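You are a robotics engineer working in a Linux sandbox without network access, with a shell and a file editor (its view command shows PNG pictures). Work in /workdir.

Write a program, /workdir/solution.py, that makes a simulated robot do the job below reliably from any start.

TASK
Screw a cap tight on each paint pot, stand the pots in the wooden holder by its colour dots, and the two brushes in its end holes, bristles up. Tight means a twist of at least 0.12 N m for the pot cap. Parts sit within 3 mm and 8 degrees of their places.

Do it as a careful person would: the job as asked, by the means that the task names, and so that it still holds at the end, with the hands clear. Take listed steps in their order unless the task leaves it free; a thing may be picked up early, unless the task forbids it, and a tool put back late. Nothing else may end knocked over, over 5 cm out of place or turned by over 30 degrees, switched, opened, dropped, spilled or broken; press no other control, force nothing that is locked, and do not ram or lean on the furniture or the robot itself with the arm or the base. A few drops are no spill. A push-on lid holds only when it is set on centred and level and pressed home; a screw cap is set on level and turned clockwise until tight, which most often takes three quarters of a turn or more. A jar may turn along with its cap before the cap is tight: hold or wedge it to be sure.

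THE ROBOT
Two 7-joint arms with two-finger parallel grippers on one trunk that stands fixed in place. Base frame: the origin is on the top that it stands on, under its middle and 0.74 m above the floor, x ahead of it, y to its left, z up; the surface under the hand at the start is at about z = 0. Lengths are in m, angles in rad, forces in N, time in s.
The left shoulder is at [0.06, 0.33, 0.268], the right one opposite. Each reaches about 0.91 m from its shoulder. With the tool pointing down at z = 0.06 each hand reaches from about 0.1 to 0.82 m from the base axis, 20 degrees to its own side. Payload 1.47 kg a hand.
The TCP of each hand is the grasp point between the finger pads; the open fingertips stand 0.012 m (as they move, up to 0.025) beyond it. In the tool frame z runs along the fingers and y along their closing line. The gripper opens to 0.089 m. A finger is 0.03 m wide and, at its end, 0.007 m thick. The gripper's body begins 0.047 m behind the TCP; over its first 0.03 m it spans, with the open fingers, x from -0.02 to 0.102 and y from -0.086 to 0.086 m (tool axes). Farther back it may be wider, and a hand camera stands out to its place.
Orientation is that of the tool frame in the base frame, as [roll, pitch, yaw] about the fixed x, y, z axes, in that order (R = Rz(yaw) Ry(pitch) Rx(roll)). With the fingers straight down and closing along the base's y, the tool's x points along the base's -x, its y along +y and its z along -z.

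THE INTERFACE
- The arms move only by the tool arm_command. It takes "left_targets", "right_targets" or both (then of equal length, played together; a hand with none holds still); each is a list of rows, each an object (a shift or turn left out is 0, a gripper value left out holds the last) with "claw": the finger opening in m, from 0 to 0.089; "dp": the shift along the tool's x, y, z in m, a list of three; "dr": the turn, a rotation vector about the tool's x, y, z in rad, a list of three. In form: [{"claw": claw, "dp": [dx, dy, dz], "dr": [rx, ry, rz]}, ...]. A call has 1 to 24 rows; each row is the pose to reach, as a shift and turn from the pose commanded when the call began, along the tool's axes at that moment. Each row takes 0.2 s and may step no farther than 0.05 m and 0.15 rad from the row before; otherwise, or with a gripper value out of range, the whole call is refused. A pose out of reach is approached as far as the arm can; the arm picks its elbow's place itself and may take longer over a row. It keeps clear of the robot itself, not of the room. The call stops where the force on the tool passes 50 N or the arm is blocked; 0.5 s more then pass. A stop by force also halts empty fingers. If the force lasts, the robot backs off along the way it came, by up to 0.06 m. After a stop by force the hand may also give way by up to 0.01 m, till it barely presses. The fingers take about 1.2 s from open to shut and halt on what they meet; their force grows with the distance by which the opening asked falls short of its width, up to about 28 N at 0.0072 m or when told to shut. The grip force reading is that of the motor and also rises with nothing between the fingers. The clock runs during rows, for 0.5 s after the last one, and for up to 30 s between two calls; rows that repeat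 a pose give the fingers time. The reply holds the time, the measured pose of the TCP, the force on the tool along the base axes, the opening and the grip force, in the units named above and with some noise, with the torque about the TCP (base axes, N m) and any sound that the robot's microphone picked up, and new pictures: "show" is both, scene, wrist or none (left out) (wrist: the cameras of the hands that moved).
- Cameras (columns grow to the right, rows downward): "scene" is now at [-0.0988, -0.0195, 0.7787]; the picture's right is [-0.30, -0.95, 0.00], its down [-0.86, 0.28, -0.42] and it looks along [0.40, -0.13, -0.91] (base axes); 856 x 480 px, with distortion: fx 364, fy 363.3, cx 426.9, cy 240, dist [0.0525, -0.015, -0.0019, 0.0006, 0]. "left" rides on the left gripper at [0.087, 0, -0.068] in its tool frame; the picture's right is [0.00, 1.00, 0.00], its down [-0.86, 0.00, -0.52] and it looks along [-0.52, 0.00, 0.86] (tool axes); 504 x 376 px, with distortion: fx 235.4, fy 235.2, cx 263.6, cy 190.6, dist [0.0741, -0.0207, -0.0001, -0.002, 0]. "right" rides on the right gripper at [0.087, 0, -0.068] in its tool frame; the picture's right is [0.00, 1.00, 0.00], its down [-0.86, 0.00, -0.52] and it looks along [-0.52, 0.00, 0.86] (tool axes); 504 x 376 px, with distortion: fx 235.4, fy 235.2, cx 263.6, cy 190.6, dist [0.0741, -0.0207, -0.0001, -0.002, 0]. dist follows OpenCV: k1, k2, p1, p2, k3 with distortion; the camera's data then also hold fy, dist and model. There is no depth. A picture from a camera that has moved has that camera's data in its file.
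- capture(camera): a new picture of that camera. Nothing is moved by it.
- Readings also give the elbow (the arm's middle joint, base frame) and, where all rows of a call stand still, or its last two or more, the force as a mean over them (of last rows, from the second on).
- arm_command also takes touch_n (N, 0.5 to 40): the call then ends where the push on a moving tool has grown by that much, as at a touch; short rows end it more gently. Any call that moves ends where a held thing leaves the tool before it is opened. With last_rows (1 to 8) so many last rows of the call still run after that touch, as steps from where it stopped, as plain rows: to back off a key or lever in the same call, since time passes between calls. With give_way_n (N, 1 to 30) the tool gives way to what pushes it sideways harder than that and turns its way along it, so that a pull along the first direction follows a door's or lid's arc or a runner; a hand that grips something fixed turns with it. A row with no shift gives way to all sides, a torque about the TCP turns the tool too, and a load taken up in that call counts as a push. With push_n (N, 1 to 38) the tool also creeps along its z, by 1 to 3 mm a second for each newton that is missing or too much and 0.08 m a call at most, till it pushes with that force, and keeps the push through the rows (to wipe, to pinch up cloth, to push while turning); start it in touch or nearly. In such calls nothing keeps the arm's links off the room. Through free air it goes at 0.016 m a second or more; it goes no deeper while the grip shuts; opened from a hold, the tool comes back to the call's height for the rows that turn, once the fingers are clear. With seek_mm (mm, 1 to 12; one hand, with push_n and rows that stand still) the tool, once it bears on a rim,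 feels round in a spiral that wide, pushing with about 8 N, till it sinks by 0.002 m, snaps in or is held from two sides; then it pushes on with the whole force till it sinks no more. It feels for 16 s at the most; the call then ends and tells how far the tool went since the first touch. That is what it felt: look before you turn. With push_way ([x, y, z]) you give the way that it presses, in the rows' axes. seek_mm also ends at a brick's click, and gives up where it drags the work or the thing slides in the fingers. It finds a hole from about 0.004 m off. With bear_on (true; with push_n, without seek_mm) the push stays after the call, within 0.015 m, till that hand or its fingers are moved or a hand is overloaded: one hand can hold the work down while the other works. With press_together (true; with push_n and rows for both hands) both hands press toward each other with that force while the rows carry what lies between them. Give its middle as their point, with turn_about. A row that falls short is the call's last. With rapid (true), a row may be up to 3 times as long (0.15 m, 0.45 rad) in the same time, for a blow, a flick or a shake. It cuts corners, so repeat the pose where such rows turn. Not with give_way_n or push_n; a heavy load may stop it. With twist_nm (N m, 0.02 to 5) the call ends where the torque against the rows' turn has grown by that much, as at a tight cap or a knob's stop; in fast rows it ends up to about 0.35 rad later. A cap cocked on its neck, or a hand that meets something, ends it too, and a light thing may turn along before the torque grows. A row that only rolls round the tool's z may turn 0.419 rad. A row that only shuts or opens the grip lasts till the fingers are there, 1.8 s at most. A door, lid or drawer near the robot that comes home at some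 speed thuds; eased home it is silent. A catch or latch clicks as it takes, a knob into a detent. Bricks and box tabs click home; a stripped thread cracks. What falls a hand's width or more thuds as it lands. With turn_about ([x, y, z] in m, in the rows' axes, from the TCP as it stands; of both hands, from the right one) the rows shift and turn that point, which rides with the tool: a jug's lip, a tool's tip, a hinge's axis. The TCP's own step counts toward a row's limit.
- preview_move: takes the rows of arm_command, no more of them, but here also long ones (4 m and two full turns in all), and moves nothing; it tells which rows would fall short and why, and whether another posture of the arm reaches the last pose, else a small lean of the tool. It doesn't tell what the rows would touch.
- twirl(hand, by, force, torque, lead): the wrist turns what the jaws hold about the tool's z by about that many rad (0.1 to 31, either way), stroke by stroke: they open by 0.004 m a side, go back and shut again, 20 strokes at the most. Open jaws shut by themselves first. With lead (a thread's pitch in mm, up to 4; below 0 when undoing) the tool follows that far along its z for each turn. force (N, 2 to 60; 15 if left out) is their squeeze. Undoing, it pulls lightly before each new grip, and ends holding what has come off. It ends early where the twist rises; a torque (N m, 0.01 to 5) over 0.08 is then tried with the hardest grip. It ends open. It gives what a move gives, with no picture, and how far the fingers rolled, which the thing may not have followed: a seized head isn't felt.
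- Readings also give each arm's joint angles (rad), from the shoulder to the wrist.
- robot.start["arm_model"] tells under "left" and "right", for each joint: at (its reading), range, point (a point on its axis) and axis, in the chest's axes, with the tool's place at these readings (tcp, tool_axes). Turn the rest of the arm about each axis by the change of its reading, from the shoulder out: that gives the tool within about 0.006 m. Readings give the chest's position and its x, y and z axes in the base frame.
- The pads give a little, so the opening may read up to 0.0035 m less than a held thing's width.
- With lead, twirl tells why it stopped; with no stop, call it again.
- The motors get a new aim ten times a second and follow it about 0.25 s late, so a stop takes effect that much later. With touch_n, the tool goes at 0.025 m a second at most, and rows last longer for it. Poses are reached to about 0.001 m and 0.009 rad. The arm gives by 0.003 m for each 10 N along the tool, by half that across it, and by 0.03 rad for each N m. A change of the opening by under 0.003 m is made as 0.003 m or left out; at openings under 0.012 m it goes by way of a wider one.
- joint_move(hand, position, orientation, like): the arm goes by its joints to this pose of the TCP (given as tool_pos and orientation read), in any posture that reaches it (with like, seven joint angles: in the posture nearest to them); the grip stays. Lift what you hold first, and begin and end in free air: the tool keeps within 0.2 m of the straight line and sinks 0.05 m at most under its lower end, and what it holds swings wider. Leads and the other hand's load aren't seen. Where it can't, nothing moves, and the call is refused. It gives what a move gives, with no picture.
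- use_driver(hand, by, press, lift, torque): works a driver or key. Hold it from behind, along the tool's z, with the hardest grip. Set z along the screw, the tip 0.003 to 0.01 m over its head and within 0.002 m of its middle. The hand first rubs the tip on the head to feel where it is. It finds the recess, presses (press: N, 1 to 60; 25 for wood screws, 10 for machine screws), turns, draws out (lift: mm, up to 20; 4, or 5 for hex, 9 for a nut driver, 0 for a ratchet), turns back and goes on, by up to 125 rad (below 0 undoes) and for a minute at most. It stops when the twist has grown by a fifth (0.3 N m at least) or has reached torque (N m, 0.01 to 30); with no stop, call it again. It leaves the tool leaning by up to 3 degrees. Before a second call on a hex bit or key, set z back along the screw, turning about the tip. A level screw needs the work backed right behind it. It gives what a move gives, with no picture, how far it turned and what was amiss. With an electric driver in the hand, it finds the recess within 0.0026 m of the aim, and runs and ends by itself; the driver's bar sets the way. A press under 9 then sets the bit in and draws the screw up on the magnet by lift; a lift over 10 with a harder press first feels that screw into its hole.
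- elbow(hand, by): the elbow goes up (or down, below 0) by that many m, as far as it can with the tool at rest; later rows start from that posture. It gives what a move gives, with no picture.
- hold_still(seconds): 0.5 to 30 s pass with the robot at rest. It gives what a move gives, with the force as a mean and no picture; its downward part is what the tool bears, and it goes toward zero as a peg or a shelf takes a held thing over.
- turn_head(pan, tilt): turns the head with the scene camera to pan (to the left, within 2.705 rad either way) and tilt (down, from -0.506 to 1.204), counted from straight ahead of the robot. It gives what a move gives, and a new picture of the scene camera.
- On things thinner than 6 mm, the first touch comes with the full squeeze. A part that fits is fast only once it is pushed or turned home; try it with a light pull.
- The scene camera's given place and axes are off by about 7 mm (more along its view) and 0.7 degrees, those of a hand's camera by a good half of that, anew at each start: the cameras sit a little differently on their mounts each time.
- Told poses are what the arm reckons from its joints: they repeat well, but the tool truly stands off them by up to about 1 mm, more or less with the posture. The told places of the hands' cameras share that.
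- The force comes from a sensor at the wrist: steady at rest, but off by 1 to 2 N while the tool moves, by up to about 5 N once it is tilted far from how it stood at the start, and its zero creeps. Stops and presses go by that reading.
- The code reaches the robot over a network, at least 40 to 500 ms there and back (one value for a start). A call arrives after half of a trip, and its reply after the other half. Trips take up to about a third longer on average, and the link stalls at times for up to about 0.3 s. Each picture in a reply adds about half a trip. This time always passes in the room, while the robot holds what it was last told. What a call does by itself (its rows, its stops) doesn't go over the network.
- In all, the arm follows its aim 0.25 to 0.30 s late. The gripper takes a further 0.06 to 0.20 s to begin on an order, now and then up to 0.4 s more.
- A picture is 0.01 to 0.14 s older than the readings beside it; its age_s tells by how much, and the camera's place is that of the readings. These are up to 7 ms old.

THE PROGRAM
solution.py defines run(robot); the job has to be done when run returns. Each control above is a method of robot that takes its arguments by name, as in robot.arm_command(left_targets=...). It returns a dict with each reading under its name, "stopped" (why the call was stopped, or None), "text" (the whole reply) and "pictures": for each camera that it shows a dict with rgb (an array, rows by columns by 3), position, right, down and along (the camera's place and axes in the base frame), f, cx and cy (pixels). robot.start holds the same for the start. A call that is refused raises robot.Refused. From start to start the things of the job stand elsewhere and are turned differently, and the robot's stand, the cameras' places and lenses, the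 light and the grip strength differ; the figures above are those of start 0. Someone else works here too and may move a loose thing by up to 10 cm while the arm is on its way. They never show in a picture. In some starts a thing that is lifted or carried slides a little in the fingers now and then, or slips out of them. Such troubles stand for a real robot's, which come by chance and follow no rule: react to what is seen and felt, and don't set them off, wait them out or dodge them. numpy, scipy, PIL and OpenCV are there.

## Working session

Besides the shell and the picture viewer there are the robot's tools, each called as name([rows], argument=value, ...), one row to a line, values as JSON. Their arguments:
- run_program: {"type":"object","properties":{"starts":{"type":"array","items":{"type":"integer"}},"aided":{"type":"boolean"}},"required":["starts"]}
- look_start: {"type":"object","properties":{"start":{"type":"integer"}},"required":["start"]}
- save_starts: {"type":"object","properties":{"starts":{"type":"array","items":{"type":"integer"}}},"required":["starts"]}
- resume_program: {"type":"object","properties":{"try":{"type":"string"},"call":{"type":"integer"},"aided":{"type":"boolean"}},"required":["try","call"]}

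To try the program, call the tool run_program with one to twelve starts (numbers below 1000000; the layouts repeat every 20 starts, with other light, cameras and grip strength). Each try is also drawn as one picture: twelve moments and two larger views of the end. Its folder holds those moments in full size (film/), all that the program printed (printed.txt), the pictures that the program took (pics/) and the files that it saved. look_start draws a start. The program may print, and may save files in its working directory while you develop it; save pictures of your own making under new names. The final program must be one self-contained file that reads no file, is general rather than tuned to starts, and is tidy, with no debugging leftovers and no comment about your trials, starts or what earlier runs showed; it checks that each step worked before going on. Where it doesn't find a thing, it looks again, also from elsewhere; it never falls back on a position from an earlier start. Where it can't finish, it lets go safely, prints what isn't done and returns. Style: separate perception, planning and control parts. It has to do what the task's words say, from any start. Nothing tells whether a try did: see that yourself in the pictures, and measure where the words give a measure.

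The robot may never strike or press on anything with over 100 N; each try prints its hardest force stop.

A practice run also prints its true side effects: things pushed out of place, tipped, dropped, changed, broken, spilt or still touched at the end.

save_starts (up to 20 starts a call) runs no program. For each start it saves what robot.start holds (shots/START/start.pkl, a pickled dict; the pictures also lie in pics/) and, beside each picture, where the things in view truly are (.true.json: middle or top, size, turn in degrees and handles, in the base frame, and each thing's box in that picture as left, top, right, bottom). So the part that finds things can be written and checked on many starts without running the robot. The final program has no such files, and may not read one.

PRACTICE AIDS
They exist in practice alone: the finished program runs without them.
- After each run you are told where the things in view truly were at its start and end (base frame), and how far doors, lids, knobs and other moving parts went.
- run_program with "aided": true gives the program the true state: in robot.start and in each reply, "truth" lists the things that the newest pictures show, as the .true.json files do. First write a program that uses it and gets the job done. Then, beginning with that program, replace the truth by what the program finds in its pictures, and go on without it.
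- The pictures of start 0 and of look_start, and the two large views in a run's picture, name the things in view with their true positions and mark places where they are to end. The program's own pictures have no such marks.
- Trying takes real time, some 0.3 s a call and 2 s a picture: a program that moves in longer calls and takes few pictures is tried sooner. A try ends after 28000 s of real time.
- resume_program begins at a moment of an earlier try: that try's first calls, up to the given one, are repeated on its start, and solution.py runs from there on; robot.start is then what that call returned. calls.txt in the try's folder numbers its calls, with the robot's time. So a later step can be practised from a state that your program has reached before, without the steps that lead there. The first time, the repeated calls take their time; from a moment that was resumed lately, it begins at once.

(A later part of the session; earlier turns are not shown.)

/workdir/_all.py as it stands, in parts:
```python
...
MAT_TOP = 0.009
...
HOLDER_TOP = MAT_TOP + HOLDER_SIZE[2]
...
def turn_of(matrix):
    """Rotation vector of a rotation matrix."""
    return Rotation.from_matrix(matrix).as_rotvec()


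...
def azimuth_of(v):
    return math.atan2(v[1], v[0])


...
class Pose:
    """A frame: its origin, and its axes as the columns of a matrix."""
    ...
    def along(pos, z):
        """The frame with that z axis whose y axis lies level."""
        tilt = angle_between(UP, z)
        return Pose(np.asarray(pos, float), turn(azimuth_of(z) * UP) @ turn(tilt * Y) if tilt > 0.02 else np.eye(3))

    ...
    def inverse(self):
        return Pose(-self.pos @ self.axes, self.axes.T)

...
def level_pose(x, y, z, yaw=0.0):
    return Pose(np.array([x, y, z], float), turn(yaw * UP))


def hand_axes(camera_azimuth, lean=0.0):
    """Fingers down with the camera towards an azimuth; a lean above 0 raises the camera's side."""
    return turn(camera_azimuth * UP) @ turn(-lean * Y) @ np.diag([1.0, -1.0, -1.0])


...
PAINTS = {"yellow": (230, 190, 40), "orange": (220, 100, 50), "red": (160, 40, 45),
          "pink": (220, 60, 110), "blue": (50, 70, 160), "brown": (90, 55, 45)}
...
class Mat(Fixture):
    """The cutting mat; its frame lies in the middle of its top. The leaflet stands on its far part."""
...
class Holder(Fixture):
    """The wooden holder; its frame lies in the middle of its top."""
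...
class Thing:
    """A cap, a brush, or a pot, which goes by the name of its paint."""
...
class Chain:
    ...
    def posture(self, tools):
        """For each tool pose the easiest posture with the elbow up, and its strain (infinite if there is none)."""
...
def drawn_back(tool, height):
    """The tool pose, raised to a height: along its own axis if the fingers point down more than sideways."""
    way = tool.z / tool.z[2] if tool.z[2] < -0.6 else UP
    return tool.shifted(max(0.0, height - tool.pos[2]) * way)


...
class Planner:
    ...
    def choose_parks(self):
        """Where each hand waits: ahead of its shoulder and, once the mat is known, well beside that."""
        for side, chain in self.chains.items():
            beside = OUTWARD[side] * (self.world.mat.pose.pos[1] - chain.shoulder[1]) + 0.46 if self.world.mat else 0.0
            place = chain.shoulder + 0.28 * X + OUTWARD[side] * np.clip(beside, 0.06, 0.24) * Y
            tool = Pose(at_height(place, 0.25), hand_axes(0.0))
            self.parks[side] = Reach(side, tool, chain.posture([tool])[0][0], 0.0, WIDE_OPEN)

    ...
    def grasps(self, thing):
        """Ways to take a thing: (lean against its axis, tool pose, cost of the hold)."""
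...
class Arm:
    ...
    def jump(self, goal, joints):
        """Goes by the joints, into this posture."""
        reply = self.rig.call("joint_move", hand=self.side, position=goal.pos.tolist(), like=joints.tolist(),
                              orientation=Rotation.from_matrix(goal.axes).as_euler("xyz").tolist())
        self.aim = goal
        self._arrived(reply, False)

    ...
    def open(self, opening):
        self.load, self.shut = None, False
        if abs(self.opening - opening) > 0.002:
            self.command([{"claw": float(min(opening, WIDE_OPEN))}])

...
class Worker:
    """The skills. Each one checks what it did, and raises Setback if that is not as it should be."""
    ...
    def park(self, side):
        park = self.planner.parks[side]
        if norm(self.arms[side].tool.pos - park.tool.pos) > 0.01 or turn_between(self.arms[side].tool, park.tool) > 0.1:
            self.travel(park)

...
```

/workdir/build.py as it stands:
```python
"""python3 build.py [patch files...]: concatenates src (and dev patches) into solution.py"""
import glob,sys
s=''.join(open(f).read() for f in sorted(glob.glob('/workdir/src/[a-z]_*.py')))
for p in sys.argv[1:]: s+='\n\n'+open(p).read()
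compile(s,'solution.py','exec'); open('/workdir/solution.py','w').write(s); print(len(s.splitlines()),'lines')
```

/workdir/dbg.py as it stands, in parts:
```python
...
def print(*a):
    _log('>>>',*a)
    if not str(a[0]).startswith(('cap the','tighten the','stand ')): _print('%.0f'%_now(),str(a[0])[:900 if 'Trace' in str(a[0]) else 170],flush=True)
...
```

run_program(starts=[7,17,19,40], aided=true)

```text
start 7: the program ran to its end; ended at 831 s after 392 calls; force stops 0; side effects: none; picture: runs/018_start7/film.png
truly, at the start (base frame, m): paint pot middle [0.409, -0.159, 0.031], turned -90.0 degrees; paint pot middle [0.381, 0.049, 0.031], turned 127.0 degrees; paint pot middle [0.409, -0.296, 0.031], turned -97.0 degrees; paint pot middle [0.409, -0.091, 0.031], turned -80.0 degrees; paint pot middle [0.409, -0.227, 0.031], turned -103.0 degrees; paint pot middle [0.409, -0.022, 0.031], turned -74.0 degrees; chubby brush middle [0.308, 0.11, 0.025], turned -90.0 degrees; chubby brush middle [0.308, -0.36, 0.025], turned -90.0 degrees; pot cap middle [0.15, 0.031, 0.016], turned -51.0 degrees; pot cap middle [0.181, -0.04, 0.016], turned -166.0 degrees; pot cap middle [0.239, -0.094, 0.016], turned 160.0 degrees; pot cap middle [0.138, -0.211, 0.012], turned 173.0 degrees; pot cap middle [0.201, -0.232, 0.016], turned 134.0 degrees; pot cap middle [0.137, -0.27, 0.012], turned 4.0 degrees; paints leaflet middle [0.571, -0.125, 0.142], turned -90.0 degrees; paint holder middle [0.307, -0.125, 0.021], turned -90.0 degrees
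truly, at the end (base frame, m): paint pot middle [0.42, -0.159, 0.031], turned -42.0 degrees; paint pot middle [0.377, 0.052, 0.031], turned 6.0 degrees; paint pot middle [0.409, -0.296, 0.031], turned -97.0 degrees; paint pot middle [0.409, -0.091, 0.031], turned -80.0 degrees; paint pot middle [0.409, -0.227, 0.031], turned -103.0 degrees; paint pot middle [0.409, -0.022, 0.031], turned -74.0 degrees; chubby brush middle [0.308, 0.11, 0.025], turned -90.0 degrees; chubby brush middle [0.308, -0.36, 0.025], turned -90.0 degrees; pot cap middle [0.377, 0.052, 0.049], turned -21.0 degrees; pot cap middle [0.181, -0.04, 0.016], turned -166.0 degrees; pot cap middle [0.239, -0.094, 0.016], turned 160.0 degrees; pot cap middle [0.42, -0.159, 0.049], turned 43.0 degrees; pot cap middle [0.201, -0.232, 0.016], turned 134.0 degrees; pot cap middle [0.137, -0.27, 0.012], turned 4.0 degrees; blue tape gun middle [0.263, 0.577, 0.029], turned 5.0 degrees
82 setback while trying to cap the yellow pot: there is no clear path
457 setback while trying to cap the red pot: the right arm did not get there: out of reach
529 setback while trying to cap the red pot: the left arm did not get there: out of reach
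608 setback while trying to cap the red pot: the left arm did not get there: out of reach
678 setback while trying to cap the red pot: the right arm did not get there: out of reach
746 setback while trying to cap the red pot: the right arm did not get there: out of reach
818 setback while trying to cap the red pot: the left arm did not get there: out of reach
831 not done: cap the red pot; tighten the red pot; cap the pink pot; tighten the pink pot; cap the blue pot; tighten the blue pot; cap the brown pot; tighten the brown pot;

start 17: the program ran to its end; ended at 1205 s after 709 calls; force stops 0; side effects: none; picture: runs/018_start17/film.png
truly, at the start (base frame, m): paint pot middle [0.424, -0.062, 0.031], turned 164.0 degrees; paint pot middle [0.392, 0.135, 0.031], turned -36.0 degrees; paint pot middle [0.375, -0.166, 0.031], turned 119.0 degrees; paint pot middle [0.396, 0.013, 0.031], turned 55.0 degrees; paint pot middle [0.439, -0.118, 0.031], turned 160.0 degrees; paint pot middle [0.409, 0.078, 0.031], turned -74.0 degrees; chubby brush middle [0.308, 0.21, 0.025], turned -90.0 degrees; chubby brush middle [0.308, -0.26, 0.025], turned -90.0 degrees; pot cap middle [0.142, 0.104, 0.014], turned 62.0 degrees; pot cap middle [0.152, 0.045, 0.016], turned 101.0 degrees; pot cap middle [0.21, 0.026, 0.016], turned 27.0 degrees; pot cap middle [0.135, -0.042, 0.012], turned 158.0 degrees; pot cap middle [0.142, -0.126, 0.014], turned 36.0 degrees; pot cap middle [0.179, -0.196, 0.016], turned -45.0 degrees; paints leaflet middle [0.571, -0.025, 0.142], turned -90.0 degrees; paints project board middle [0.412, -0.025, 0.013], turned -90.0 degrees
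truly, at the end (base frame, m): paint pot middle [0.314, 0.078, 0.037], turned -131.0 degrees; paint pot middle [0.315, 0.035, 0.037], turned -170.0 degrees; paint pot middle [0.314, -0.007, 0.037], turned -134.0 degrees; paint pot middle [0.313, -0.049, 0.037], turned 102.0 degrees; paint pot middle [0.313, -0.091, 0.037], turned 40.0 degrees; paint pot middle [0.314, -0.132, 0.037], turned -44.0 degrees; chubby brush middle [0.315, 0.121, 0.086], turned 165.0 degrees; chubby brush middle [0.313, -0.175, 0.086], turned 30.0 degrees; pot cap middle [0.315, 0.035, 0.055], turned -105.0 degrees; pot cap middle [0.314, -0.132, 0.055], turned -79.0 degrees; pot cap middle [0.313, -0.049, 0.055], turned -122.0 degrees; pot cap middle [0.314, 0.078, 0.055], turned 180.0 degrees; pot cap middle [0.313, -0.091, 0.055], turned 90.0 degrees; pot cap middle [0.314, -0.007, 0.055], turned -105.0 degrees; blue tape gun middle [0.264, 0.677, 0.029], turned 5.0 degrees
1205 all done

start 19: the program ran to its end; ended at 1238 s after 681 calls; force stops 0; side effects: none; picture: runs/018_start19/film.png
truly, at the start (base frame, m): paint pot middle [0.409, -0.109, 0.031], turned -90.0 degrees; paint pot middle [0.424, 0.112, 0.031], turned -30.0 degrees; paint pot middle [0.42, -0.29, 0.031], turned 17.0 degrees; paint pot middle [0.375, -0.045, 0.031], turned -89.0 degrees; paint pot middle [0.409, -0.177, 0.031], turned -103.0 degrees; paint pot middle [0.386, 0.02, 0.031], turned 85.0 degrees; chubby brush middle [0.308, 0.16, 0.025], turned -90.0 degrees; chubby brush middle [0.308, -0.31, 0.025], turned -90.0 degrees; pot cap middle [0.109, 0.13, 0.007], turned 91.0 degrees; pot cap middle [0.162, 0.024, 0.016], turned -90.0 degrees; pot cap middle [0.134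, -0.061, 0.012], turned -70.0 degrees; pot cap middle [0.23, -0.108, 0.016], turned 141.0 degrees; pot cap middle [0.141, -0.167, 0.013], turned 45.0 degrees; pot cap middle [0.156, -0.262, 0.016], turned -44.0 degrees; paints leaflet middle [0.571, -0.075, 0.142], turned -90.0 degrees; paints project board middle [0.412, -0.075, 0.013], turned -90.0 degrees
truly, at the end (base frame, m): paint pot middle [0.313, 0.03, 0.037], turned -15.0 degrees; paint pot middle [0.313, -0.013, 0.037], turned -1.0 degrees; paint pot middle [0.313, -0.055, 0.037], turned 136.0 degrees; paint pot middle [0.313, -0.097, 0.037], turned -29.0 degrees; paint pot middle [0.313, -0.139, 0.037], turned -25.0 degrees; paint pot middle [0.313, -0.181, 0.037], turned -65.0 degrees; chubby brush middle [0.313, 0.072, 0.086], turned 166.0 degrees; chubby brush middle [0.314, -0.223, 0.086], turned 30.0 degrees; pot cap middle [0.313, -0.013, 0.055], turned -134.0 degrees; pot cap middle [0.313, -0.181, 0.055], turned -89.0 degrees; pot cap middle [0.313, -0.097, 0.055], turned -98.0 degrees; pot cap middle [0.313, 0.03, 0.055], turned 66.0 degrees; pot cap middle [0.313, -0.139, 0.055], turned -58.0 degrees; pot cap middle [0.313, -0.055, 0.055], turned -150.0 degrees; blue tape gun middle [0.263, 0.627, 0.029], turned 5.0 degrees
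1238 all done

start 40: the program ran to its end; ended at 1186 s after 701 calls; force stops 0; side effects: none; picture: runs/018_start40/film.png
truly, at the start (base frame, m): paint pot middle [0.409, -0.159, 0.031], turned -90.0 degrees; paint pot middle [0.406, 0.054, 0.031], turned 86.0 degrees; paint pot middle [0.395, -0.312, 0.031], turned 163.0 degrees; paint pot middle [0.409, -0.091, 0.031], turned -80.0 degrees; paint pot middle [0.409, -0.227, 0.031], turned -103.0 degrees; paint pot middle [0.389, -0.009, 0.031], turned -54.0 degrees; chubby brush middle [0.308, 0.11, 0.025], turned -90.0 degrees; chubby brush middle [0.308, -0.36, 0.025], turned -90.0 degrees; pot cap middle [0.1, 0.038, 0.007], turned -102.0 degrees; pot cap middle [0.214, -0.023, 0.016], turned 130.0 degrees; pot cap middle [0.156, -0.115, 0.016], turned -64.0 degrees; pot cap middle [0.159, -0.193, 0.016], turned 94.0 degrees; pot cap middle [0.239, -0.24, 0.016], turned 5.0 degrees; pot cap middle [0.179, -0.282, 0.016], turned 7.0 degrees; paints leaflet middle [0.571, -0.125, 0.142], turned -90.0 degrees; paints project board middle [0.412, -0.125, 0.013], turned -90.0 degrees
truly, at the end (base frame, m): paint pot middle [0.316, -0.02, 0.037], turned -10.0 degrees; paint pot middle [0.316, -0.062, 0.037], turned 103.0 degrees; paint pot middle [0.314, -0.105, 0.037], turned -105.0 degrees; paint pot middle [0.315, -0.147, 0.037], turned -50.0 degrees; paint pot middle [0.316, -0.189, 0.037], turned -28.0 degrees; paint pot middle [0.316, -0.229, 0.037], turned -39.0 degrees; chubby brush middle [0.314, 0.023, 0.086], turned 165.0 degrees; chubby brush middle [0.316, -0.274, 0.086], turned 15.0 degrees; pot cap middle [0.316, -0.062, 0.055], turned 80.0 degrees;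 pot cap middle [0.315, -0.147, 0.055], turned -50.0 degrees; pot cap middle [0.316, -0.189, 0.055], turned -33.0 degrees; pot cap middle [0.316, -0.02, 0.055], turned 23.0 degrees; pot cap middle [0.314, -0.105, 0.055], turned -112.0 degrees; pot cap middle [0.316, -0.229, 0.055], turned 39.0 degrees; blue tape gun middle [0.263, 0.577, 0.029], turned 5.0 degrees
383 setback while trying to cap the red pot: the right fingers shut to 0.0000 m, not on what was meant
1186 all done
```

```bash
cd /workdir; grep -n 'TEXT\|>>>\|set_aside\|stop ' runs/018_start7/log.txt | cut -c1-420 | head -50
```

```text
29:  36.4 #26  >>> cap the yellow pot
30:  36.4 #26  set_aside 
38:  81.9 #37  >>> setback while trying to cap the yellow pot: there is no clear path
71: 121.3 #62  >>> cap the yellow pot
72: 121.3 #62  set_aside 
95: 208.5 #98  >>> tighten the yellow pot
116: 298.3 #152  >>> cap the orange pot
127: 325.3 #169  >>> tighten the orange pot
152: 441.0 #237  >>> cap the red pot
153: 441.0 #237  set_aside 
157: 457.1 #245    TEXT time: 457.1 | left_tool_pos: [0.3398, 0.3905, 0.25] | left_orientation: [-3.14, 0.0, 0.0] | left_wrist_force: [0.1, -0.1, -0.9] | left_moment: [0.02, 0.02, 0.0] | left_grip_width: 0.046 | left_finger_force: 0.0 | left_joint angles: [-0.218, -0.663, 0.005, 2.555, 0.002, 1.25, -0.215] | left_elbow: [-0.0761, 0.3001, 0.531] | right_tool_pos: [0.1466, -0.2602, 0.0417] | right_orientation: [-2.915,
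158: 457.1 #245  >>> setback while trying to cap the red pot: the right arm did not get there: out of reach
186: 491.2 #267  >>> cap the red pot
187: 491.2 #267  set_aside 
191: 528.7 #274    TEXT time: 528.7 | left_tool_pos: [0.1464, -0.2584, 0.0446] | left_orientation: [-2.906, -0.716, -2.829] | left_wrist_force: [0.0, 0.1, -0.5] | left_moment: [-0.04, 0.03, -0.03] | left_grip_width: 0.052 | left_finger_force: 0.1 | left_joint angles: [1.084, 0.613, 0.185, 1.888, 1.07, 0.695, -2.388] | left_elbow: [0.1499, 0.1389, 0.4781] | left hand out of reach, approached as far as the arm can: row
192: 528.7 #274  >>> setback while trying to cap the red pot: the left arm did not get there: out of reach
195: 532.5 #276      TEXT time: 532.5 | left_tool_pos: [0.1727, -0.2367, 0.0946] | left_orientation: [-2.906, -0.716, -2.829] | left_wrist_force: [0.4, 0.0, -1.0] | left_moment: [-0.06, 0.12, -0.07] | left_grip_width: 0.052 | left_finger_force: 0.2 | left_joint angles: [1.03, 0.475, 0.159, 1.946, 1.0, 0.794, -2.33] | left_elbow: [0.146, 0.1711, 0.5052] | left hand out of reach, approached as far as the arm can: row 2
220: 564.6 #297  >>> cap the red pot
221: 564.6 #297  set_aside 
227: 607.7 #306    TEXT time: 607.7 | left_tool_pos: [0.147, -0.2585, 0.044] | left_orientation: [-2.908, -0.721, -2.847] | left_wrist_force: [0.7, 0.3, -1.1] | left_moment: [-0.08, 0.17, -0.07] | left_grip_width: 0.052 | left_finger_force: 0.0 | left_joint angles: [1.087, 0.621, 0.173, 1.874, 1.063, 0.721, -2.395] | left_elbow: [0.1512, 0.1371, 0.4761] | left hand out of reach, approached as far as the arm can: row 
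228: 607.7 #306  >>> setback while trying to cap the red pot: the left arm did not get there: out of reach
231: 611.8 #308      TEXT time: 611.8 | left_tool_pos: [0.1743, -0.2378, 0.0958] | left_orientation: [-2.908, -0.722, -2.847] | left_wrist_force: [0.6, 0.1, -1.2] | left_moment: [-0.08, 0.15, -0.07] | left_grip_width: 0.052 | left_finger_force: 0.0 | left_joint angles: [1.033, 0.485, 0.147, 1.925, 0.99, 0.824, -2.335] | left_elbow: [0.147, 0.169, 0.5029] | left hand out of reach, approached as far as the arm can: row
256: 643.9 #329  >>> cap the red pot
257: 643.9 #329  set_aside 
260: 678.5 #333    TEXT time: 678.5 | left_tool_pos: [0.3401, 0.3898, 0.25] | left_orientation: [3.138, -0.002, -0.004] | left_wrist_force: [0.8, 0.2, -0.8] | left_moment: [-0.04, 0.12, 0.0] | left_grip_width: 0.052 | left_finger_force: 0.0 | left_joint angles: [-0.197, -0.665, -0.014, 2.555, -0.005, 1.25, -0.209] | left_elbow: [-0.077, 0.303, 0.5311] | right_tool_pos: [0.1464, -0.2593, 0.0414] | right_orientation: [
261: 678.5 #333  >>> setback while trying to cap the red pot: the right arm did not get there: out of reach
289: 712.8 #355  >>> cap the red pot
290: 712.8 #355  set_aside 
293: 745.7 #359    TEXT time: 745.7 | left_tool_pos: [0.3402, 0.3901, 0.2501] | left_orientation: [3.14, 0.003, -0.002] | left_wrist_force: [0.8, 0.0, -0.4] | left_moment: [-0.01, 0.12, 0.01] | left_grip_width: 0.052 | left_finger_force: 0.0 | left_joint angles: [-0.187, -0.66, -0.021, 2.552, -0.012, 1.253, -0.202] | left_elbow: [-0.0761, 0.3051, 0.5318] | right_tool_pos: [0.1462, -0.26, 0.0414] | right_orientation: 
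294: 745.7 #359  >>> setback while trying to cap the red pot: the right arm did not get there: out of reach
322: 778.9 #381  >>> cap the red pot
323: 778.9 #381  set_aside 
327: 818.5 #387    TEXT time: 818.5 | left_tool_pos: [0.1469, -0.2575, 0.0436] | left_orientation: [-2.902, -0.716, -2.85] | left_wrist_force: [1.0, -0.2, -0.5] | left_moment: [0.01, 0.15, -0.12] | left_grip_width: 0.052 | left_finger_force: 0.0 | left_joint angles: [1.091, 0.616, 0.173, 1.881, 1.065, 0.712, -2.4] | left_elbow: [0.1499, 0.138, 0.4772] | left hand out of reach, approached as far as the arm can: row 9 
328: 818.5 #387  >>> setback while trying to cap the red pot: the left arm did not get there: out of reach
331: 822.7 #389      TEXT time: 822.7 | left_tool_pos: [0.1749, -0.2367, 0.0977] | left_orientation: [-2.902, -0.716, -2.85] | left_wrist_force: [0.8, 0.0, -0.5] | left_moment: [-0.02, 0.11, -0.09] | left_grip_width: 0.052 | left_finger_force: 0.0 | left_joint angles: [1.035, 0.476, 0.145, 1.932, 0.99, 0.819, -2.337] | left_elbow: [0.1459, 0.1711, 0.5053] | left hand out of reach, approached as far as the arm can: ro
333: 831.1 #392  >>> not done: cap the red pot; tighten the red pot; cap the pink pot; tighten the pink pot; cap the blue pot; tighten the blue pot; cap the brown pot; tighten the brown pot; stand the yellow pot in the holder; stand the orange pot in the holder; stand the red pot in the holder; stand the pink pot in the holder; stand the blue pot in the holder; stand the brown pot in the holder; stand a brush in the 
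```

```bash
cd /workdir && grep -n -B14 -A6 'setback' runs/018_start40/log.txt | cut -c1-200 | head -50; for s in 17 19 40; do echo == $s; grep 'lower:\|feel_in\|SLID\|UNSEEN\|SOUND\|tighten:' runs/018_start$s/log.txt | cut -c1-110 | grep -v 'True off' ; done
```

```text
106- 328.8 #190  check_load: p32 grip [-0.7  1.3 32.3] z [  1.2  -0.2 -57.3] orange pot4 [410.5  58.2  55.9] t0 err [0.5 1.2 0.7] tilt 2 capz 18
107- 331.6 #191  lower: True off [-0.1  0.2  0.5]
108- 334.0 #193  >>> cap the red pot
109- 334.0 #193  set_aside 
110- 334.0 #193    travel l [ 179.6 -282.1   39.5] az60 tilt30 c2.56 o52 q[1.3 0.6 0.  1.9 1.  0.4 1.5]
111- 345.3 #198    track: p33 cap [ 178.7 -282.5   15.5] t0 err [-0.3 -0.5 -0.5] tilt 0
112- 352.3 #201    clasp: left 0.0340 tool [ 178.8 -281.6   39.8]
113- 353.6 #203    check_load: p34 grip [11.3  1.  20.1] z [-30.   -0.  -48.8] cap [ 179.3 -281.    56.6] t1 err [0.3 1.  0.6] tilt 0
114- 353.6 #203    travel l [203.6  54.4  40.6] az-75 tilt32 c0.61 o46 q[ 1.1  0.3  0.   2.3 -0.1  1.1 -0.1]
115- 359.9 #207    check_load: p35 grip [11.3  1.3 20.2] z [-29.7  -0.1 -49. ] cap [203.   56.8  39.2] t0 err [-0.   0.8  0.2] tilt 1
116- 362.3 #208    lower: True off [-0.   0.1  1.2]
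117- 364.7 #210  travel l [340. 390. 250.] az0 tilt0 c0.00 o88 q[-0.2 -0.7  0.   2.6 -0.   1.3 -0.2]
118- 370.9 #212  travel r [202.4  55.   35.4] az105 tilt0 c0.48 o52 q[ 1.2  0.2  0.   2.5 -0.   0.5 -0.6]
119- 376.5 #216  track: p36 cap [203.5  55.2  15.5] t0 err [-0.5 -0.8 -0.5] tilt 0
120: 382.9 #219  >>> setback while trying to cap the red pot: the right fingers shut to 0.0000 m, not on what was meant
121- 382.9 #219  recover 
122- 382.9 #219    withdraw 
123- 382.9 #219    withdraw 
124- 389.4 #222      travel r [ 340.2 -570.   250. ] az0 tilt0 c0.00 o88 q[-0.7 -0.4  0.   2.3  0.   1.2 -0.7]
125- 393.2 #224  survey 
126- 393.2 #225    travel l [307.    4.4 210. ] az52 tilt0 c0.00 o88 q[ 0.9 -0.2  0.   2.3  0.   1.   1.8]
== 17
 183.7 #98  SLID [ 2.9  0.3 -0.4] 1 deg
 204.3 #109  tighten: -2/-2 9/8 19/20 21/21 43/48
 236.2 #127    SLID [ 3.   0.3 -1.8] 2 deg
 357.2 #199  SLID [-2.2 -0.4  0.5] 1 deg
 375.1 #209  tighten: 0/-3 21/16 28/20 50/48
 499.8 #284  tighten: -3/4 17/23 21/22 36/37
 624.7 #358  tighten: -0/4 9/10 20/22 22/24 39/41
 662.0 #379    SLID [-1.9  0.3  1. ] 2 deg
 687.5 #393  SLID [ 1.   0.3 -2. ] 0 deg
 788.0 #455  tighten: 0/-3 18/16 22/16 43/39
 820.7 #473  SLID [ 2.6  0.4 -0.6] 2 deg
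 913.5 #528  tighten: -1/-1 18/19 22/27 31/28
1079.3 #631  SLID [-2.5 -0.4  0.5] 0 deg
1087.9 #637  lower: False off [ 0.8  0.1 15.7]
1091.3 #640  lower: False off [ 1.   0.9 15.3]
1094.6 #643  lower: False off [ 0.  -3.4 17.6]
1129.0 #665  lower: False off [ 0.1 -0.4 16.1]
1152.5 #679  SLID [2.3 0.4 0.2] 1 deg
== 19
 185.9 #93  tighten: 1/-1 17/14 22/22 45/46
 314.5 #166  tighten: 1/1 3/2 2/3 13/16 22/19 21/24 40/41
 352.9 #186    SLID [ 2.1  0.  -3. ] 1 deg
 470.0 #252  tighten: 0/-5 18/15 21/20 36/33
 634.0 #341  tighten: 2/4 15/14 22/16 48/47
 791.6 #428  tighten: -1/2 14/19 22/17 40/29
 945.2 #515  tighten: 1/1 18/19 22/23 30/39
== 40
 174.2 #95  tighten: 0/-1 7/7 17/16 21/17 37/35
 320.9 #185  tighten: -2/0 18/20 22/22 41/42
 545.6 #307  tighten: 0/3 2/3 15/18 21/24 21/22 42/42
 647.1 #369  SLID [ 2.2 -0.7  0.2] 1 deg
 666.8 #380  tighten: -0/0 2/5 14/15 20/22 23/24 46/46
 795.7 #456  tighten: 1/1 2/1 9/9 19/15 22/16 57/58
 899.5 #520  SLID [-1.3  1.2 -1.2] 1 deg
 919.9 #532  tighten: 1/0 9/9 10/11 19/22 21/23 38/36
```

```bash
cd /workdir && grep -n 'out of reach' runs/018_start7/calls.txt | cut -c1-100 | head -3; python3 - <<'E'
import re
t=open('/workdir/runs/018_start7/calls.txt').read().split('\n')
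print(t[0][:300]); 
for i in (243,244,245,246,273,274,275): print(t[i][:400])
E
sed -n '28,40p;72,94p;152,158p;186,197p' runs/018_start7/log.txt | grep -v TEXT | cut -c1-200; sed -n '126,160p' runs/018_start40/log.txt | grep 'cap\|holder' | cut -c1-150
```

```text
1 3.3 s joint_move
244 453.1 s arm_command
245 457.1 s arm_command
246 459.7 s arm_command
247 462.3 s arm_command
274 528.7 s arm_command
275 531.3 s arm_command
276 532.5 s arm_command
         cap [238.8 -93.7  15.5] t0 err [-0.2  0.3 -0.5] tilt 0
  36.4 #26  >>> cap the yellow pot
  36.4 #26  set_aside 
  36.4 #26    travel r [ 340.2 -569.9  250. ] az0 tilt0 c0.00 o88 q[-0.7 -0.4  0.   2.3  0.   1.2 -0.7]
  68.5 #28    travel l [ 133.8 -209.8   35.8] az11 tilt20 c2.76 o52 q[1.3 0.5 0.  2.  0.6 0.6 1.1]
  73.9 #32    track: p9 cap [ 136.6 -211.2   12.2] t21 err [-1.4 -0.2  0.2] tilt 21
  80.7 #35    clasp: left 0.0340 tool [ 132.2 -209.9   35.6]
  81.9 #37    SLID [ 1.7  0.5 -1.7] 0 deg
  81.9 #37    check_load: p10 grip [13.2  0.5 19.2] z [-36.8   0.2 -43.9] cap [ 137.9 -210.2   53.7] t21 err [-0.1  0.8  0.7] tilt 21
  81.9 #37    travel l [222.7  46.8  40.7] az75 tilt40 c1.17 o46 q[ 0.8 -0.1  0.   2.9  1.7  0.6  0.6]
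  81.9 #37  >>> setback while trying to cap the yellow pot: there is no clear path
  81.9 #37  recover 
  81.9 #37    withdraw 
 121.3 #62  set_aside 
 121.3 #62    travel r [ 132.5 -208.5   35.4] az-157 tilt25 c3.52 o52 q[ 1.  -0.3  0.   3.   0.1  0.9 -2.7]
 150.2 #65    track: p21 cap [ 136.3 -211.6   11.2] t16 err [ 0.3 -0.6 -0.8] tilt 20
 150.2 #65    travel r [ 340.2 -569.9  250. ] az0 tilt0 c0.00 o88 q[-0.7 -0.4  0.   2.3  0.   1.2 -0.7]
 156.1 #67    travel l [ 130.8 -210.    34.6] az17 tilt18 c2.53 o52 q[1.4 0.5 0.  2.1 0.6 0.5 1.2]
 161.3 #71    track: p22 cap [ 135.1 -211.1   11.5] t19 err [-0.9 -0.1 -0.5] tilt 20
 168.3 #74    clasp: left 0.0340 tool [ 131.7 -209.6   35.9]
 169.6 #76    SLID [ 1.   0.5 -1.9] 0 deg
 169.6 #76    check_load: p23 grip [12.8  0.5 19.8] z [-37.2   0.1 -43.6] cap [ 136.3 -209.7   52.5] t20 err [0.3 0.3 0.5] tilt 20
 169.6 #76    travel l [223.8  47.6  40.8] az60 tilt40 c1.98 o46 q[ 0.7 -0.   0.   2.8  1.3  0.7  0.6]
 175.3 #78    check_load: p24 grip [12.8  0.5 19.8] z [-37.2   0.1 -43.6] cap [221.7  44.7  40.2] t0 err [-0.3  1.7  0.2] tilt 1
 177.9 #79    lower: True off [ 0.  -0.7 -0.3]
 180.4 #81  travel l [340.  390.1 250. ] az0 tilt0 c0.00 o88 q[-0.2 -0.7  0.   2.6 -0.   1.3 -0.2]
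 187.5 #83  travel r [222.7  44.5  35.4] az120 tilt0 c0.46 o52 q[ 1.2  0.2  0.   2.5  0.   0.5 -0.9]
 191.8 #86  track: p25 cap [222.7  41.8  15.5] t0 err [ 0.7 -1.2 -0.5] tilt 0
 198.2 #89  clasp: right 0.0340 tool [222.1  41.7  35.1]
 199.4 #91  check_load: p26 grip [-0.6  0.2 19.2] z [  0.1   0.1 -57.3] cap [223.5  42.2  55.6] t0 err [ 1.5 -0.8 -0.4] tilt 0
 199.4 #91  travel r [ 409.5 -158.6   72.1] az75 tilt0 c0.00 o46 q[ 0.5  0.   0.   2.5  0.   0.6 -0.8]
 202.3 #93  check_load: p27 grip [-0.6 -0.  19.2] z [  0.2   0.  -57.3] cap [ 410.  -158.8   81.6] t0 err [ 0.  -0.8 -0.4] tilt 0
 202.3 #93  track: p27 yellow pot0 [ 409.3 -159.8   31. ] t0 err [ 0.3 -0.8 -0. ] tilt 0
 204.0 #95  check_load: p28 grip [-0.6 -0.  19.2] z [  0.2   0.  -57.3] cap [ 410.  -159.2   63. ] t0 err [ 0.  -1.2 -0. ] tilt 0
 204.0 #95  track: p28 yellow pot0 [ 409.  -160.2   31. ] t0 err [-0.  -1.2 -0. ] tilt 0
 206.1 #96  lower: True off [0.3 0.2 0.4]
 441.0 #237  >>> cap the red pot
 441.0 #237  set_aside 
 441.0 #237    travel l [340.  390.1 250. ] az0 tilt0 c0.00 o88 q[-0.2 -0.7  0.   2.6 -0.   1.3 -0.2]
 445.6 #239    travel r [ 141.  -263.6   34.8] az-163 tilt43 c4.98 o52 q[ 0.7 -0.1  0.   2.9  0.   1.1 -2.9]
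 451.4 #243    track: p46 cap [ 137.3 -270.2   12.1] t20 err [ 0.3 -0.2  0.1] tilt 21
 457.1 #245  >>> setback while trying to cap the red pot: the right arm did not get there: out of reach
 491.2 #267  >>> cap the red pot
 491.2 #267  set_aside 
 491.2 #267    travel r [ 340.2 -569.9  250. ] az0 tilt0 c0.00 o88 q[-0.7 -0.4  0.   2.3  0.   1.2 -0.7]
 517.3 #268    travel l [ 140.5 -263.1   35.3] az-161 tilt43 c5.24 o52 q[ 1.3  0.6  0.   1.9  1.2  0.7 -2.4]
 523.2 #272    track: p56 cap [ 136.5 -269.7   12.2] t21 err [-0.5  0.3  0.2] tilt 21
 528.7 #274  >>> setback while trying to cap the red pot: the left arm did not get there: out of reach
 528.7 #274  recover 
 528.7 #274    withdraw 
 541.1 #279    withdraw 
 541.1 #279  survey 
 416.2 #242    take_stock: holder [ 307.1 -125.4   33. ] 0.1
         yellow pot4 [ 408.4 -163.6   32.1] t0 err [ 0.4  0.4 -0.1] tilt 0 capz 18
         orange pot4 [410.6  58.4  32.1] t0 err [-0.4  1.4 -0.1] tilt 0 capz 18
         cap [ 156.1 -114.    15.5] t0 err [ 0.1  1.  -0.5] tilt 0
         cap [214.4 -21.9  15.5] t0 err [ 0.4  1.1 -0.5] tilt 0
         cap [ 239.2 -240.9   15.5] t0 err [ 0.2 -0.9 -0.5] tilt 0
         cap [208.6 123.7  15.5] t0 err [-0.4  0.7 -0.5] tilt 0
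 416.2 #242  >>> cap the red pot
 447.1 #246  track: p46 cap [ 238.7 -240.9   15.5] t0 err [-0.3 -0.9 -0.5] tilt 0
 454.2 #251  check_load: p47 grip [ 8.6 -0.6 21.1] z [-15.    0.  -55.3] cap [ 239.6 -242.1   56.3] t0 err [-0.4 -1.1  0.3] tilt 0
 457.4 #253  check_load: p48 grip [ 9.3 -0.9 20.3] z [-16.2  -0.1 -55. ] cap [ 395.5 -313.2   82.2] t1 err [ 0.5 -1.2  0.2] tilt 0
 460.1 #255  check_load: p49 grip [ 9.3 -0.9 20.3] z [-16.2  -0.1 -55. ] cap [ 396.1 -315.5   63. ] t0 err [ 0.1 -0.5  0. ] tilt 1
```

```bash
cd /workdir && cat > p_prev.py <<'E'
def run(robot):
    w=Worker(robot); W=w.world; P=w.planner
    H=np.array([0.307,-0.125])
    W.mat=Mat(level_pose(H[0]+0.105,H[1],MAT_TOP),0.064); W.holder=Holder(level_pose(H[0],H[1],HOLDER_TOP),list(PAINTS))
    P.choose_parks()
    t=math.radians(21); cap=Thing('cap',Pose.along(np.array([0.137,-0.27,0.012]),np.array([-math.sin(t),0,math.cos(t)])))
    W.things.append(cap)
    for s in w.arms: w.park(s)
    G=list(P.grasps(cap)); F=open('log.txt','w')
    for side in w.arms:
        arm=w.arms[side]; arm.open(0.046)
        hover=Pose(np.array([0.24,-0.2,0.17]),hand_axes(0.5))
        for half in (0,1):
            hover=Pose(np.array([0.26,-0.2,0.17]),hand_axes(0.3 if half==0 else -2.5))
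            q=P.chains[side].posture([hover])[0][0]
            arm.jump(hover,q)
            for lean,tool,weak in G:
                az=math.degrees(azimuth_of(tool.axes[:,0]))
                if (abs(az)>90)!=bool(half): continue
                if not (-15<az<60 or az<-120 or az>170): continue
                steps=[arm.aim.inverse()@p for p in (drawn_back(tool,0.12),tool)]
                r=robot.preview_move(**{side+'_targets':[{'dp':s.pos.tolist(),'dr':turn_of(s.axes).tolist()} for s in steps]})
                print(side,'lean %.0f az %.0f tilt %.0f'%(math.degrees(lean),az,180-math.degrees(tool.tilt)),r['text'].replace('\n',' | ')[:600],file=F,flush=True)
        arm.jump(P.parks[side].tool,P.parks[side].joints)
E
python3 build.py p_prev.py
```

```text
2047 lines
```

run_program(starts=[7], aided=true)

```text
start 7: the program ran to its end; ended at 43 s after 114 calls; force stops 0; side effects: none; picture: runs/019_start7/film.png
truly, at the start (base frame, m): paint pot middle [0.409, -0.159, 0.031], turned -90.0 degrees; paint pot middle [0.381, 0.049, 0.031], turned 127.0 degrees; paint pot middle [0.409, -0.296, 0.031], turned -97.0 degrees; paint pot middle [0.409, -0.091, 0.031], turned -80.0 degrees; paint pot middle [0.409, -0.227, 0.031], turned -103.0 degrees; paint pot middle [0.409, -0.022, 0.031], turned -74.0 degrees; chubby brush middle [0.308, 0.11, 0.025], turned -90.0 degrees; chubby brush middle [0.308, -0.36, 0.025], turned -90.0 degrees; pot cap middle [0.15, 0.031, 0.016], turned -51.0 degrees; pot cap middle [0.181, -0.04, 0.016], turned -166.0 degrees; pot cap middle [0.239, -0.094, 0.016], turned 160.0 degrees; pot cap middle [0.138, -0.211, 0.012], turned 173.0 degrees; pot cap middle [0.201, -0.232, 0.016], turned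 134.0 degrees; pot cap middle [0.137, -0.27, 0.012], turned 4.0 degrees; paints leaflet middle [0.571, -0.125, 0.142], turned -90.0 degrees; paint holder middle [0.307, -0.125, 0.021], turned -90.0 degrees
truly, at the end (base frame, m): paint pot middle [0.409, -0.159, 0.031], turned -90.0 degrees; paint pot middle [0.381, 0.049, 0.031], turned 127.0 degrees; paint pot middle [0.409, -0.296, 0.031], turned -97.0 degrees; paint pot middle [0.409, -0.091, 0.031], turned -80.0 degrees; paint pot middle [0.409, -0.227, 0.031], turned -103.0 degrees; paint pot middle [0.409, -0.022, 0.031], turned -74.0 degrees; chubby brush middle [0.308, 0.11, 0.025], turned -90.0 degrees; chubby brush middle [0.308, -0.36, 0.025], turned -90.0 degrees; pot cap middle [0.15, 0.031, 0.016], turned -51.0 degrees; pot cap middle [0.181, -0.04, 0.016], turned -166.0 degrees; pot cap middle [0.239, -0.094, 0.016], turned 160.0 degrees; pot cap middle [0.138, -0.211, 0.012], turned 173.0 degrees; pot cap middle [0.201, -0.232, 0.016], turned 134.0 degrees; pot cap middle [0.137, -0.27, 0.012], turned 4.0 degrees; blue tape gun middle [0.263, 0.577, 0.029], turned 5.0 degrees
```

```bash
cd /workdir && head -3 runs/019_start7/log.txt | cut -c1-700; echo; sed 's/time: [0-9.]* | //' runs/019_start7/log.txt | sed 's/would fall short/WFS/g; s/row /r/g' | cut -c1-190 | awk 'NR%2==0' | head -56
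```

```text
left lean 0 az -0 tilt 21 left hand would fall short: row 1, 2 (row 1: the arm would meet the other arm; short by 0.144 m and 0.367 rad; no clear posture reaches the last pose from here)
left lean 0 az 16 tilt 21 left hand would fall short: row 1, 2 (row 1: the arm would meet the other arm; short by 0.134 m and 0.279 rad; no clear posture reaches the last pose from here)
left lean 0 az 32 tilt 21 left hand would fall short: row 1, 2 (row 1: the arm would meet the other arm; short by 0.133 m and 0.314 rad; no clear posture reaches the last pose from here)

left lean 0 az 16 tilt 21 left hand WFS: r1, 2 (r1: the arm would meet the other arm; short by 0.134 m and 0.279 rad; no clear posture reaches the last pose from here)
left lean 0 az 47 tilt 21 left hand WFS: r1, 2 (r1: the arm would meet the other arm; short by 0.13 m and 0.454 rad; no clear posture reaches the last pose from here; it does with the tool t
left lean 15 az 18 tilt 36 left hand WFS: r1, 2 (r1: the arm would meet the other arm; short by 0.172 m and 0.506 rad; no clear posture reaches the last pose from here)
left lean -15 az -15 tilt 8 left hand WFS: r1, 2 (r1: the arm would meet the other arm; short by 0.122 m and 0.401 rad; no clear posture reaches the last pose from here)
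left lean -15 az 15 tilt 8 left hand WFS: r1, 2 (r1: the arm would meet the other arm; short by 0.115 m and 0.105 rad; no clear posture reaches the last pose from here)
left lean -15 az 43 tilt 15 left hand WFS: r1, 2 (r1: the arm would meet the other arm; short by 0.113 m and 0.349 rad; no clear posture reaches the last pose from here)
left lean -30 az -13 tilt 11 left hand WFS: r1, 2 (r1: the arm would meet the other arm; short by 0.09 m and 0.332 rad; no clear posture reaches the last pose from here)
left lean -30 az 13 tilt 11 left hand WFS: r1, 2 (r1: the arm would meet the other arm; short by 0.077 m and 0.105 rad; no clear posture reaches the last pose from here)
left lean -30 az 39 tilt 21 left hand WFS: r1, 2 (r1: the arm would meet the other arm; short by 0.075 m and 0.297 rad; no clear posture reaches the last pose from here)
left lean -40 az -0 tilt 19 left hand WFS: r1, 2 (r1: the arm would meet the other arm; short by 0.041 m and 0.14 rad; no clear posture reaches the last pose from here)
left lean -40 az 24 tilt 24 left hand WFS: r1, 2 (r1: the arm would meet the other arm; short by 0.025 m and 0.087 rad; no clear posture reaches the last pose from here)
left lean -50 az -0 tilt 29 left hand WFS: r2 (r2: the arm would meet the robot's body; short by 0.048 m and 0.0 rad; no clear posture reaches the last pose from here)
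left lean -50 az 22 tilt 33 left hand WFS: r2 (r2: the arm would meet the robot's body; short by 0.017 m and 0.0 rad; no clear posture reaches the last pose from here; it does with the tool 
left lean 0 az -164 tilt 21 left hand WFS: r1, 2 (r1: the arm would meet the other arm; short by 0.178 m and 0.541 rad; no clear posture reaches the last pose from here)
left lean 0 az -133 tilt 21 left hand WFS: r1, 2 (r1: the arm would meet the other arm; short by 0.175 m and 0.401 rad; no clear posture reaches the last pose from here)
left lean 15 az -165 tilt 8 left hand WFS: r1, 2 (r1: the arm would meet the other arm; short by 0.165 m and 0.419 rad; no clear posture reaches the last pose from here)
left lean 15 az -137 tilt 15 left hand WFS: r1, 2 (r1: the arm would meet the other arm; short by 0.166 m and 0.279 rad; no clear posture reaches the last pose from here)
left lean -15 az -162 tilt 36 left hand WFS: r1, 2 (r1: the arm would meet the other arm; short by 0.211 m and 0.716 rad; no clear posture reaches the last pose from here)
left lean 30 az 180 tilt 9 left hand WFS: r1, 2 (r1: the arm would meet the other arm; short by 0.144 m and 0.646 rad; no clear posture reaches the last pose from here)
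left lean 30 az -154 tilt 15 left hand WFS: r1, 2 (r1: the arm would meet the other arm; short by 0.14 m and 0.314 rad; no clear posture reaches the last pose from here)
left lean -30 az -140 tilt 49 left hand WFS: r1, 2 (r1: the arm would meet the other arm; short by 0.254 m and 0.855 rad; no clear posture reaches the last pose from here)
left lean 40 az -168 tilt 20 left hand WFS: r1, 2 (r1: the arm would meet the other arm; short by 0.122 m and 0.524 rad; no clear posture reaches the last pose from here)
left lean 50 az 180 tilt 29 left hand WFS: r1, 2 (r1: the arm would meet the other arm; short by 0.113 m and 0.803 rad; no clear posture reaches the last pose from here)
left lean 50 az -158 tilt 33 left hand WFS: r1, 2 (r1: the arm would meet the other arm; short by 0.1 m and 0.611 rad; no clear posture reaches the last pose from here)
left lean 60 az -170 tilt 40 left hand WFS: r1, 2 (r1: the arm would meet the other arm; short by 0.079 m and 0.768 rad; no clear posture reaches the last pose from here)
left lean 60 az 170 tilt 40 left hand WFS: r1, 2 (r1: the arm would meet the other arm; short by 0.119 m and 1.065 rad; no clear posture reaches the last pose from here)
right lean 0 az 16 tilt 21 right hand WFS: r1, 2 (r1: the arm would meet the robot's body; short by 0.079 m and 0.157 rad; no clear posture reaches the last pose from here)
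right lean 0 az 47 tilt 21 right hand WFS: r1, 2 (r1: the arm would meet the robot's body; short by 0.079 m and 0.279 rad; no clear posture reaches the last pose from here; it does with the 
right lean 15 az 18 tilt 36 right hand WFS: r1, 2 (r1: the arm would meet the robot's body; short by 0.122 m and 0.349 rad; no clear posture reaches the last pose from here)
right lean -15 az -15 tilt 8 right hand WFS: r1, 2 (r1: joint 2, 4 at its end (1 is at the shoulder); short by 0.056 m and 0.192 rad; no clear posture reaches the last pose from here)
right lean -15 az 15 tilt 8 right hand WFS: r1, 2 (r1: the arm would meet the robot's body; short by 0.062 m and 0.052 rad; no clear posture reaches the last pose from here)
right lean -15 az 43 tilt 15 right hand WFS: r1, 2 (r1: the arm would meet the robot's body; short by 0.049 m and 0.14 rad; no clear posture reaches the last pose from here)
right lean -30 az -13 tilt 11 right hand WFS: r1, 2 (r1: the arm would meet the robot's body; short by 0.032 m and 0.122 rad; no clear posture reaches the last pose from here)
right lean -30 az 13 tilt 11 right hand WFS: r2 (r2: the arm would meet the robot's body; short by 0.081 m and 0.0 rad; no clear posture reaches the last pose from here)
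right lean -30 az 39 tilt 21 right hand WFS: r2 (r2: the arm would meet the robot's body; short by 0.027 m and 0.0 rad; no clear posture reaches the last pose from here)
right lean -40 az -0 tilt 19 right hand WFS: r2 (r2: the arm would meet the robot's body; short by 0.075 m and 0.0 rad; no clear posture reaches the last pose from here)
right lean -40 az 24 tilt 24 right hand WFS: r2 (r2: the arm would meet the robot's body; short by 0.03 m and 0.0 rad; no clear posture reaches the last pose from here)
right lean -50 az -0 tilt 29 right hand WFS: r2 (r2: the arm would meet the robot's body; short by 0.05 m and 0.0 rad; no clear posture reaches the last pose from here)
right lean -50 az 22 tilt 33 right hand WFS: r2 (r2: the arm would meet the robot's body; short by 0.017 m and 0.0 rad; no clear posture reaches the last pose from here; it does with the too
right lean 0 az -164 tilt 21 right hand WFS: r1, 2 (r1: the arm would meet the robot's body; short by 0.114 m and 0.332 rad; no clear posture reaches the last pose from here)
right lean 0 az -133 tilt 21 right hand WFS: r1, 2 (r1: the arm would meet the robot's body; short by 0.11 m and 0.244 rad; no clear posture reaches the last pose from here)
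right lean 15 az -165 tilt 8 right hand WFS: r1, 2 (r1: the arm would meet the robot's body; short by 0.093 m and 0.227 rad; no clear posture reaches the last pose from here)
right lean 15 az -137 tilt 15 right hand WFS: r1, 2 (r1: the arm would meet the robot's body; short by 0.087 m and 0.14 rad; no clear posture reaches the last pose from here)
right lean -15 az -162 tilt 36 right hand WFS: r1, 2 (r1: the arm would meet the robot's body; short by 0.153 m and 0.524 rad; no clear posture reaches the last pose from here)
right lean 30 az 180 tilt 9 right hand WFS: r1, 2 (r1: the arm would meet the robot's body; short by 0.074 m and 0.332 rad; no clear posture reaches the last pose from here)
right lean 30 az -154 tilt 15 right hand WFS: r1, 2 (r1: the arm would meet the robot's body; short by 0.058 m and 0.14 rad; no clear posture reaches the last pose from here)
right lean -30 az -140 tilt 49 right hand WFS: r1, 2 (r1: the arm would meet the robot's body; short by 0.199 m and 0.681 rad; no clear posture reaches the last pose from here)
right lean 40 az -168 tilt 20 right hand WFS: r1, 2 (r1: the arm would meet the robot's body; short by 0.037 m and 0.175 rad; no clear posture reaches the last pose from here)
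right lean 50 az 180 tilt 29 right hand WFS: r1, 2 (r1: the arm would meet the robot's body; short by 0.005 m and 0.035 rad; no clear posture reaches the last pose from here)
right lean 50 az -158 tilt 33 right hand WFS: r2 (r2: the arm would meet the robot's body; short by 0.025 m and 0.0 rad; no clear posture reaches the last pose from here)
right lean 60 az -170 tilt 40 right hand WFS: r2 (r2: the arm would meet the robot's body; short by 0.021 m and 0.0 rad; no clear posture reaches the last pose from here)
right lean 60 az 170 tilt 40 right hand WFS: r2 (r2: the arm would meet the robot's body; short by 0.052 m and 0.0 rad; no clear posture reaches the last pose from here)
```

```bash
cd /workdir && grep -v 'fall short' runs/019_start7/log.txt | cut -c1-200; grep 'it does' runs/019_start7/log.txt | sed 's/hand would fall short//; s/no clear posture reaches the last pose from here//' | cut -c1-260; grep 'short: row 2' runs/019_start7/log.txt | sed 's/hand would fall short//; s/no clear posture.*//; s/the arm would meet//' | cut -c1-160
```

```text
left lean 0 az 47 tilt 21 left : row 1, 2 (row 1: the arm would meet the other arm; short by 0.13 m and 0.454 rad; ; it does with the tool turned by [-0.489, 0.0, -0.192] rad about the base axes)
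left lean -50 az 22 tilt 33 left : row 2 (row 2: the arm would meet the robot's body; short by 0.017 m and 0.0 rad; ; it does with the tool turned by [-0.122, -0.436, 0.262] rad about the base axes)
left lean 60 az -161 tilt 43 left : row 2 (row 2: the arm would meet the robot's body; short by 0.009 m and 0.0 rad; ; it does with the tool turned by [-0.052, -0.209, 0.157] rad about the base axes)
right lean 0 az 47 tilt 21 right : row 1, 2 (row 1: the arm would meet the robot's body; short by 0.079 m and 0.279 rad; ; it does with the tool turned by [-0.489, 0.0, -0.192] rad about the base axes)
right lean -50 az 22 tilt 33 right : row 2 (row 2: the arm would meet the robot's body; short by 0.017 m and 0.0 rad; ; it does with the tool turned by [-0.122, -0.436, 0.262] rad about the base axes)
right lean 60 az -161 tilt 43 right : row 2 (row 2: the arm would meet the robot's body; short by 0.01 m and 0.0 rad; ; it does with the tool turned by [-0.367, -0.122, 0.349] rad about the base axes)
left lean -50 az -11 tilt 30 left : row 2 (row 2:  the robot's body; short by 0.07 m and 0.0 rad; 
left lean -50 az -0 tilt 29 left : row 2 (row 2:  the robot's body; short by 0.048 m and 0.0 rad; 
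left lean -50 az 11 tilt 30 left : row 2 (row 2:  the robot's body; short by 0.03 m and 0.0 rad; 
left lean -50 az 22 tilt 33 left : row 2 (row 2:  the robot's body; short by 0.017 m and 0.0 rad; 
left lean 60 az -161 tilt 43 left : row 2 (row 2:  the robot's body; short by 0.009 m and 0.0 rad; 
right lean -30 az 13 tilt 11 right : row 2 (row 2:  the robot's body; short by 0.081 m and 0.0 rad; 
right lean -30 az 26 tilt 15 right : row 2 (row 2:  the robot's body; short by 0.068 m and 0.0 rad; 
right lean -30 az 39 tilt 21 right : row 2 (row 2:  the robot's body; short by 0.027 m and 0.0 rad; 
right lean -40 az -12 tilt 20 right : row 2 (row 2:  the robot's body; short by 0.083 m and 0.0 rad; 
right lean -40 az -0 tilt 19 right : row 2 (row 2:  the robot's body; short by 0.075 m and 0.0 rad; 
right lean -40 az 12 tilt 20 right : row 2 (row 2:  the robot's body; short by 0.051 m and 0.0 rad; 
right lean -40 az 24 tilt 24 right : row 2 (row 2:  the robot's body; short by 0.03 m and 0.0 rad; 
right lean -50 az -11 tilt 30 right : row 2 (row 2:  the robot's body; short by 0.073 m and 0.0 rad; 
right lean -50 az -0 tilt 29 right : row 2 (row 2:  the robot's body; short by 0.05 m and 0.0 rad; 
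right lean -50 az 11 tilt 30 right : row 2 (row 2:  the robot's body; short by 0.03 m and 0.0 rad; 
right lean -50 az 22 tilt 33 right : row 2 (row 2:  the robot's body; short by 0.017 m and 0.0 rad; 
right lean 50 az -169 tilt 30 right : row 2 (row 2:  the robot's body; short by 0.031 m and 0.0 rad; 
right lean 50 az -158 tilt 33 right : row 2 (row 2:  the robot's body; short by 0.025 m and 0.0 rad; 
right lean 60 az 180 tilt 39 right : row 2 (row 2:  the robot's body; short by 0.035 m and 0.0 rad; 
right lean 60 az -170 tilt 40 right : row 2 (row 2:  the robot's body; short by 0.021 m and 0.0 rad; 
right lean 60 az -161 tilt 43 right : row 2 (row 2:  the robot's body; short by 0.01 m and 0.0 rad; 
right lean 60 az 170 tilt 40 right : row 2 (row 2:  the robot's body; short by 0.052 m and 0.0 rad; 
```

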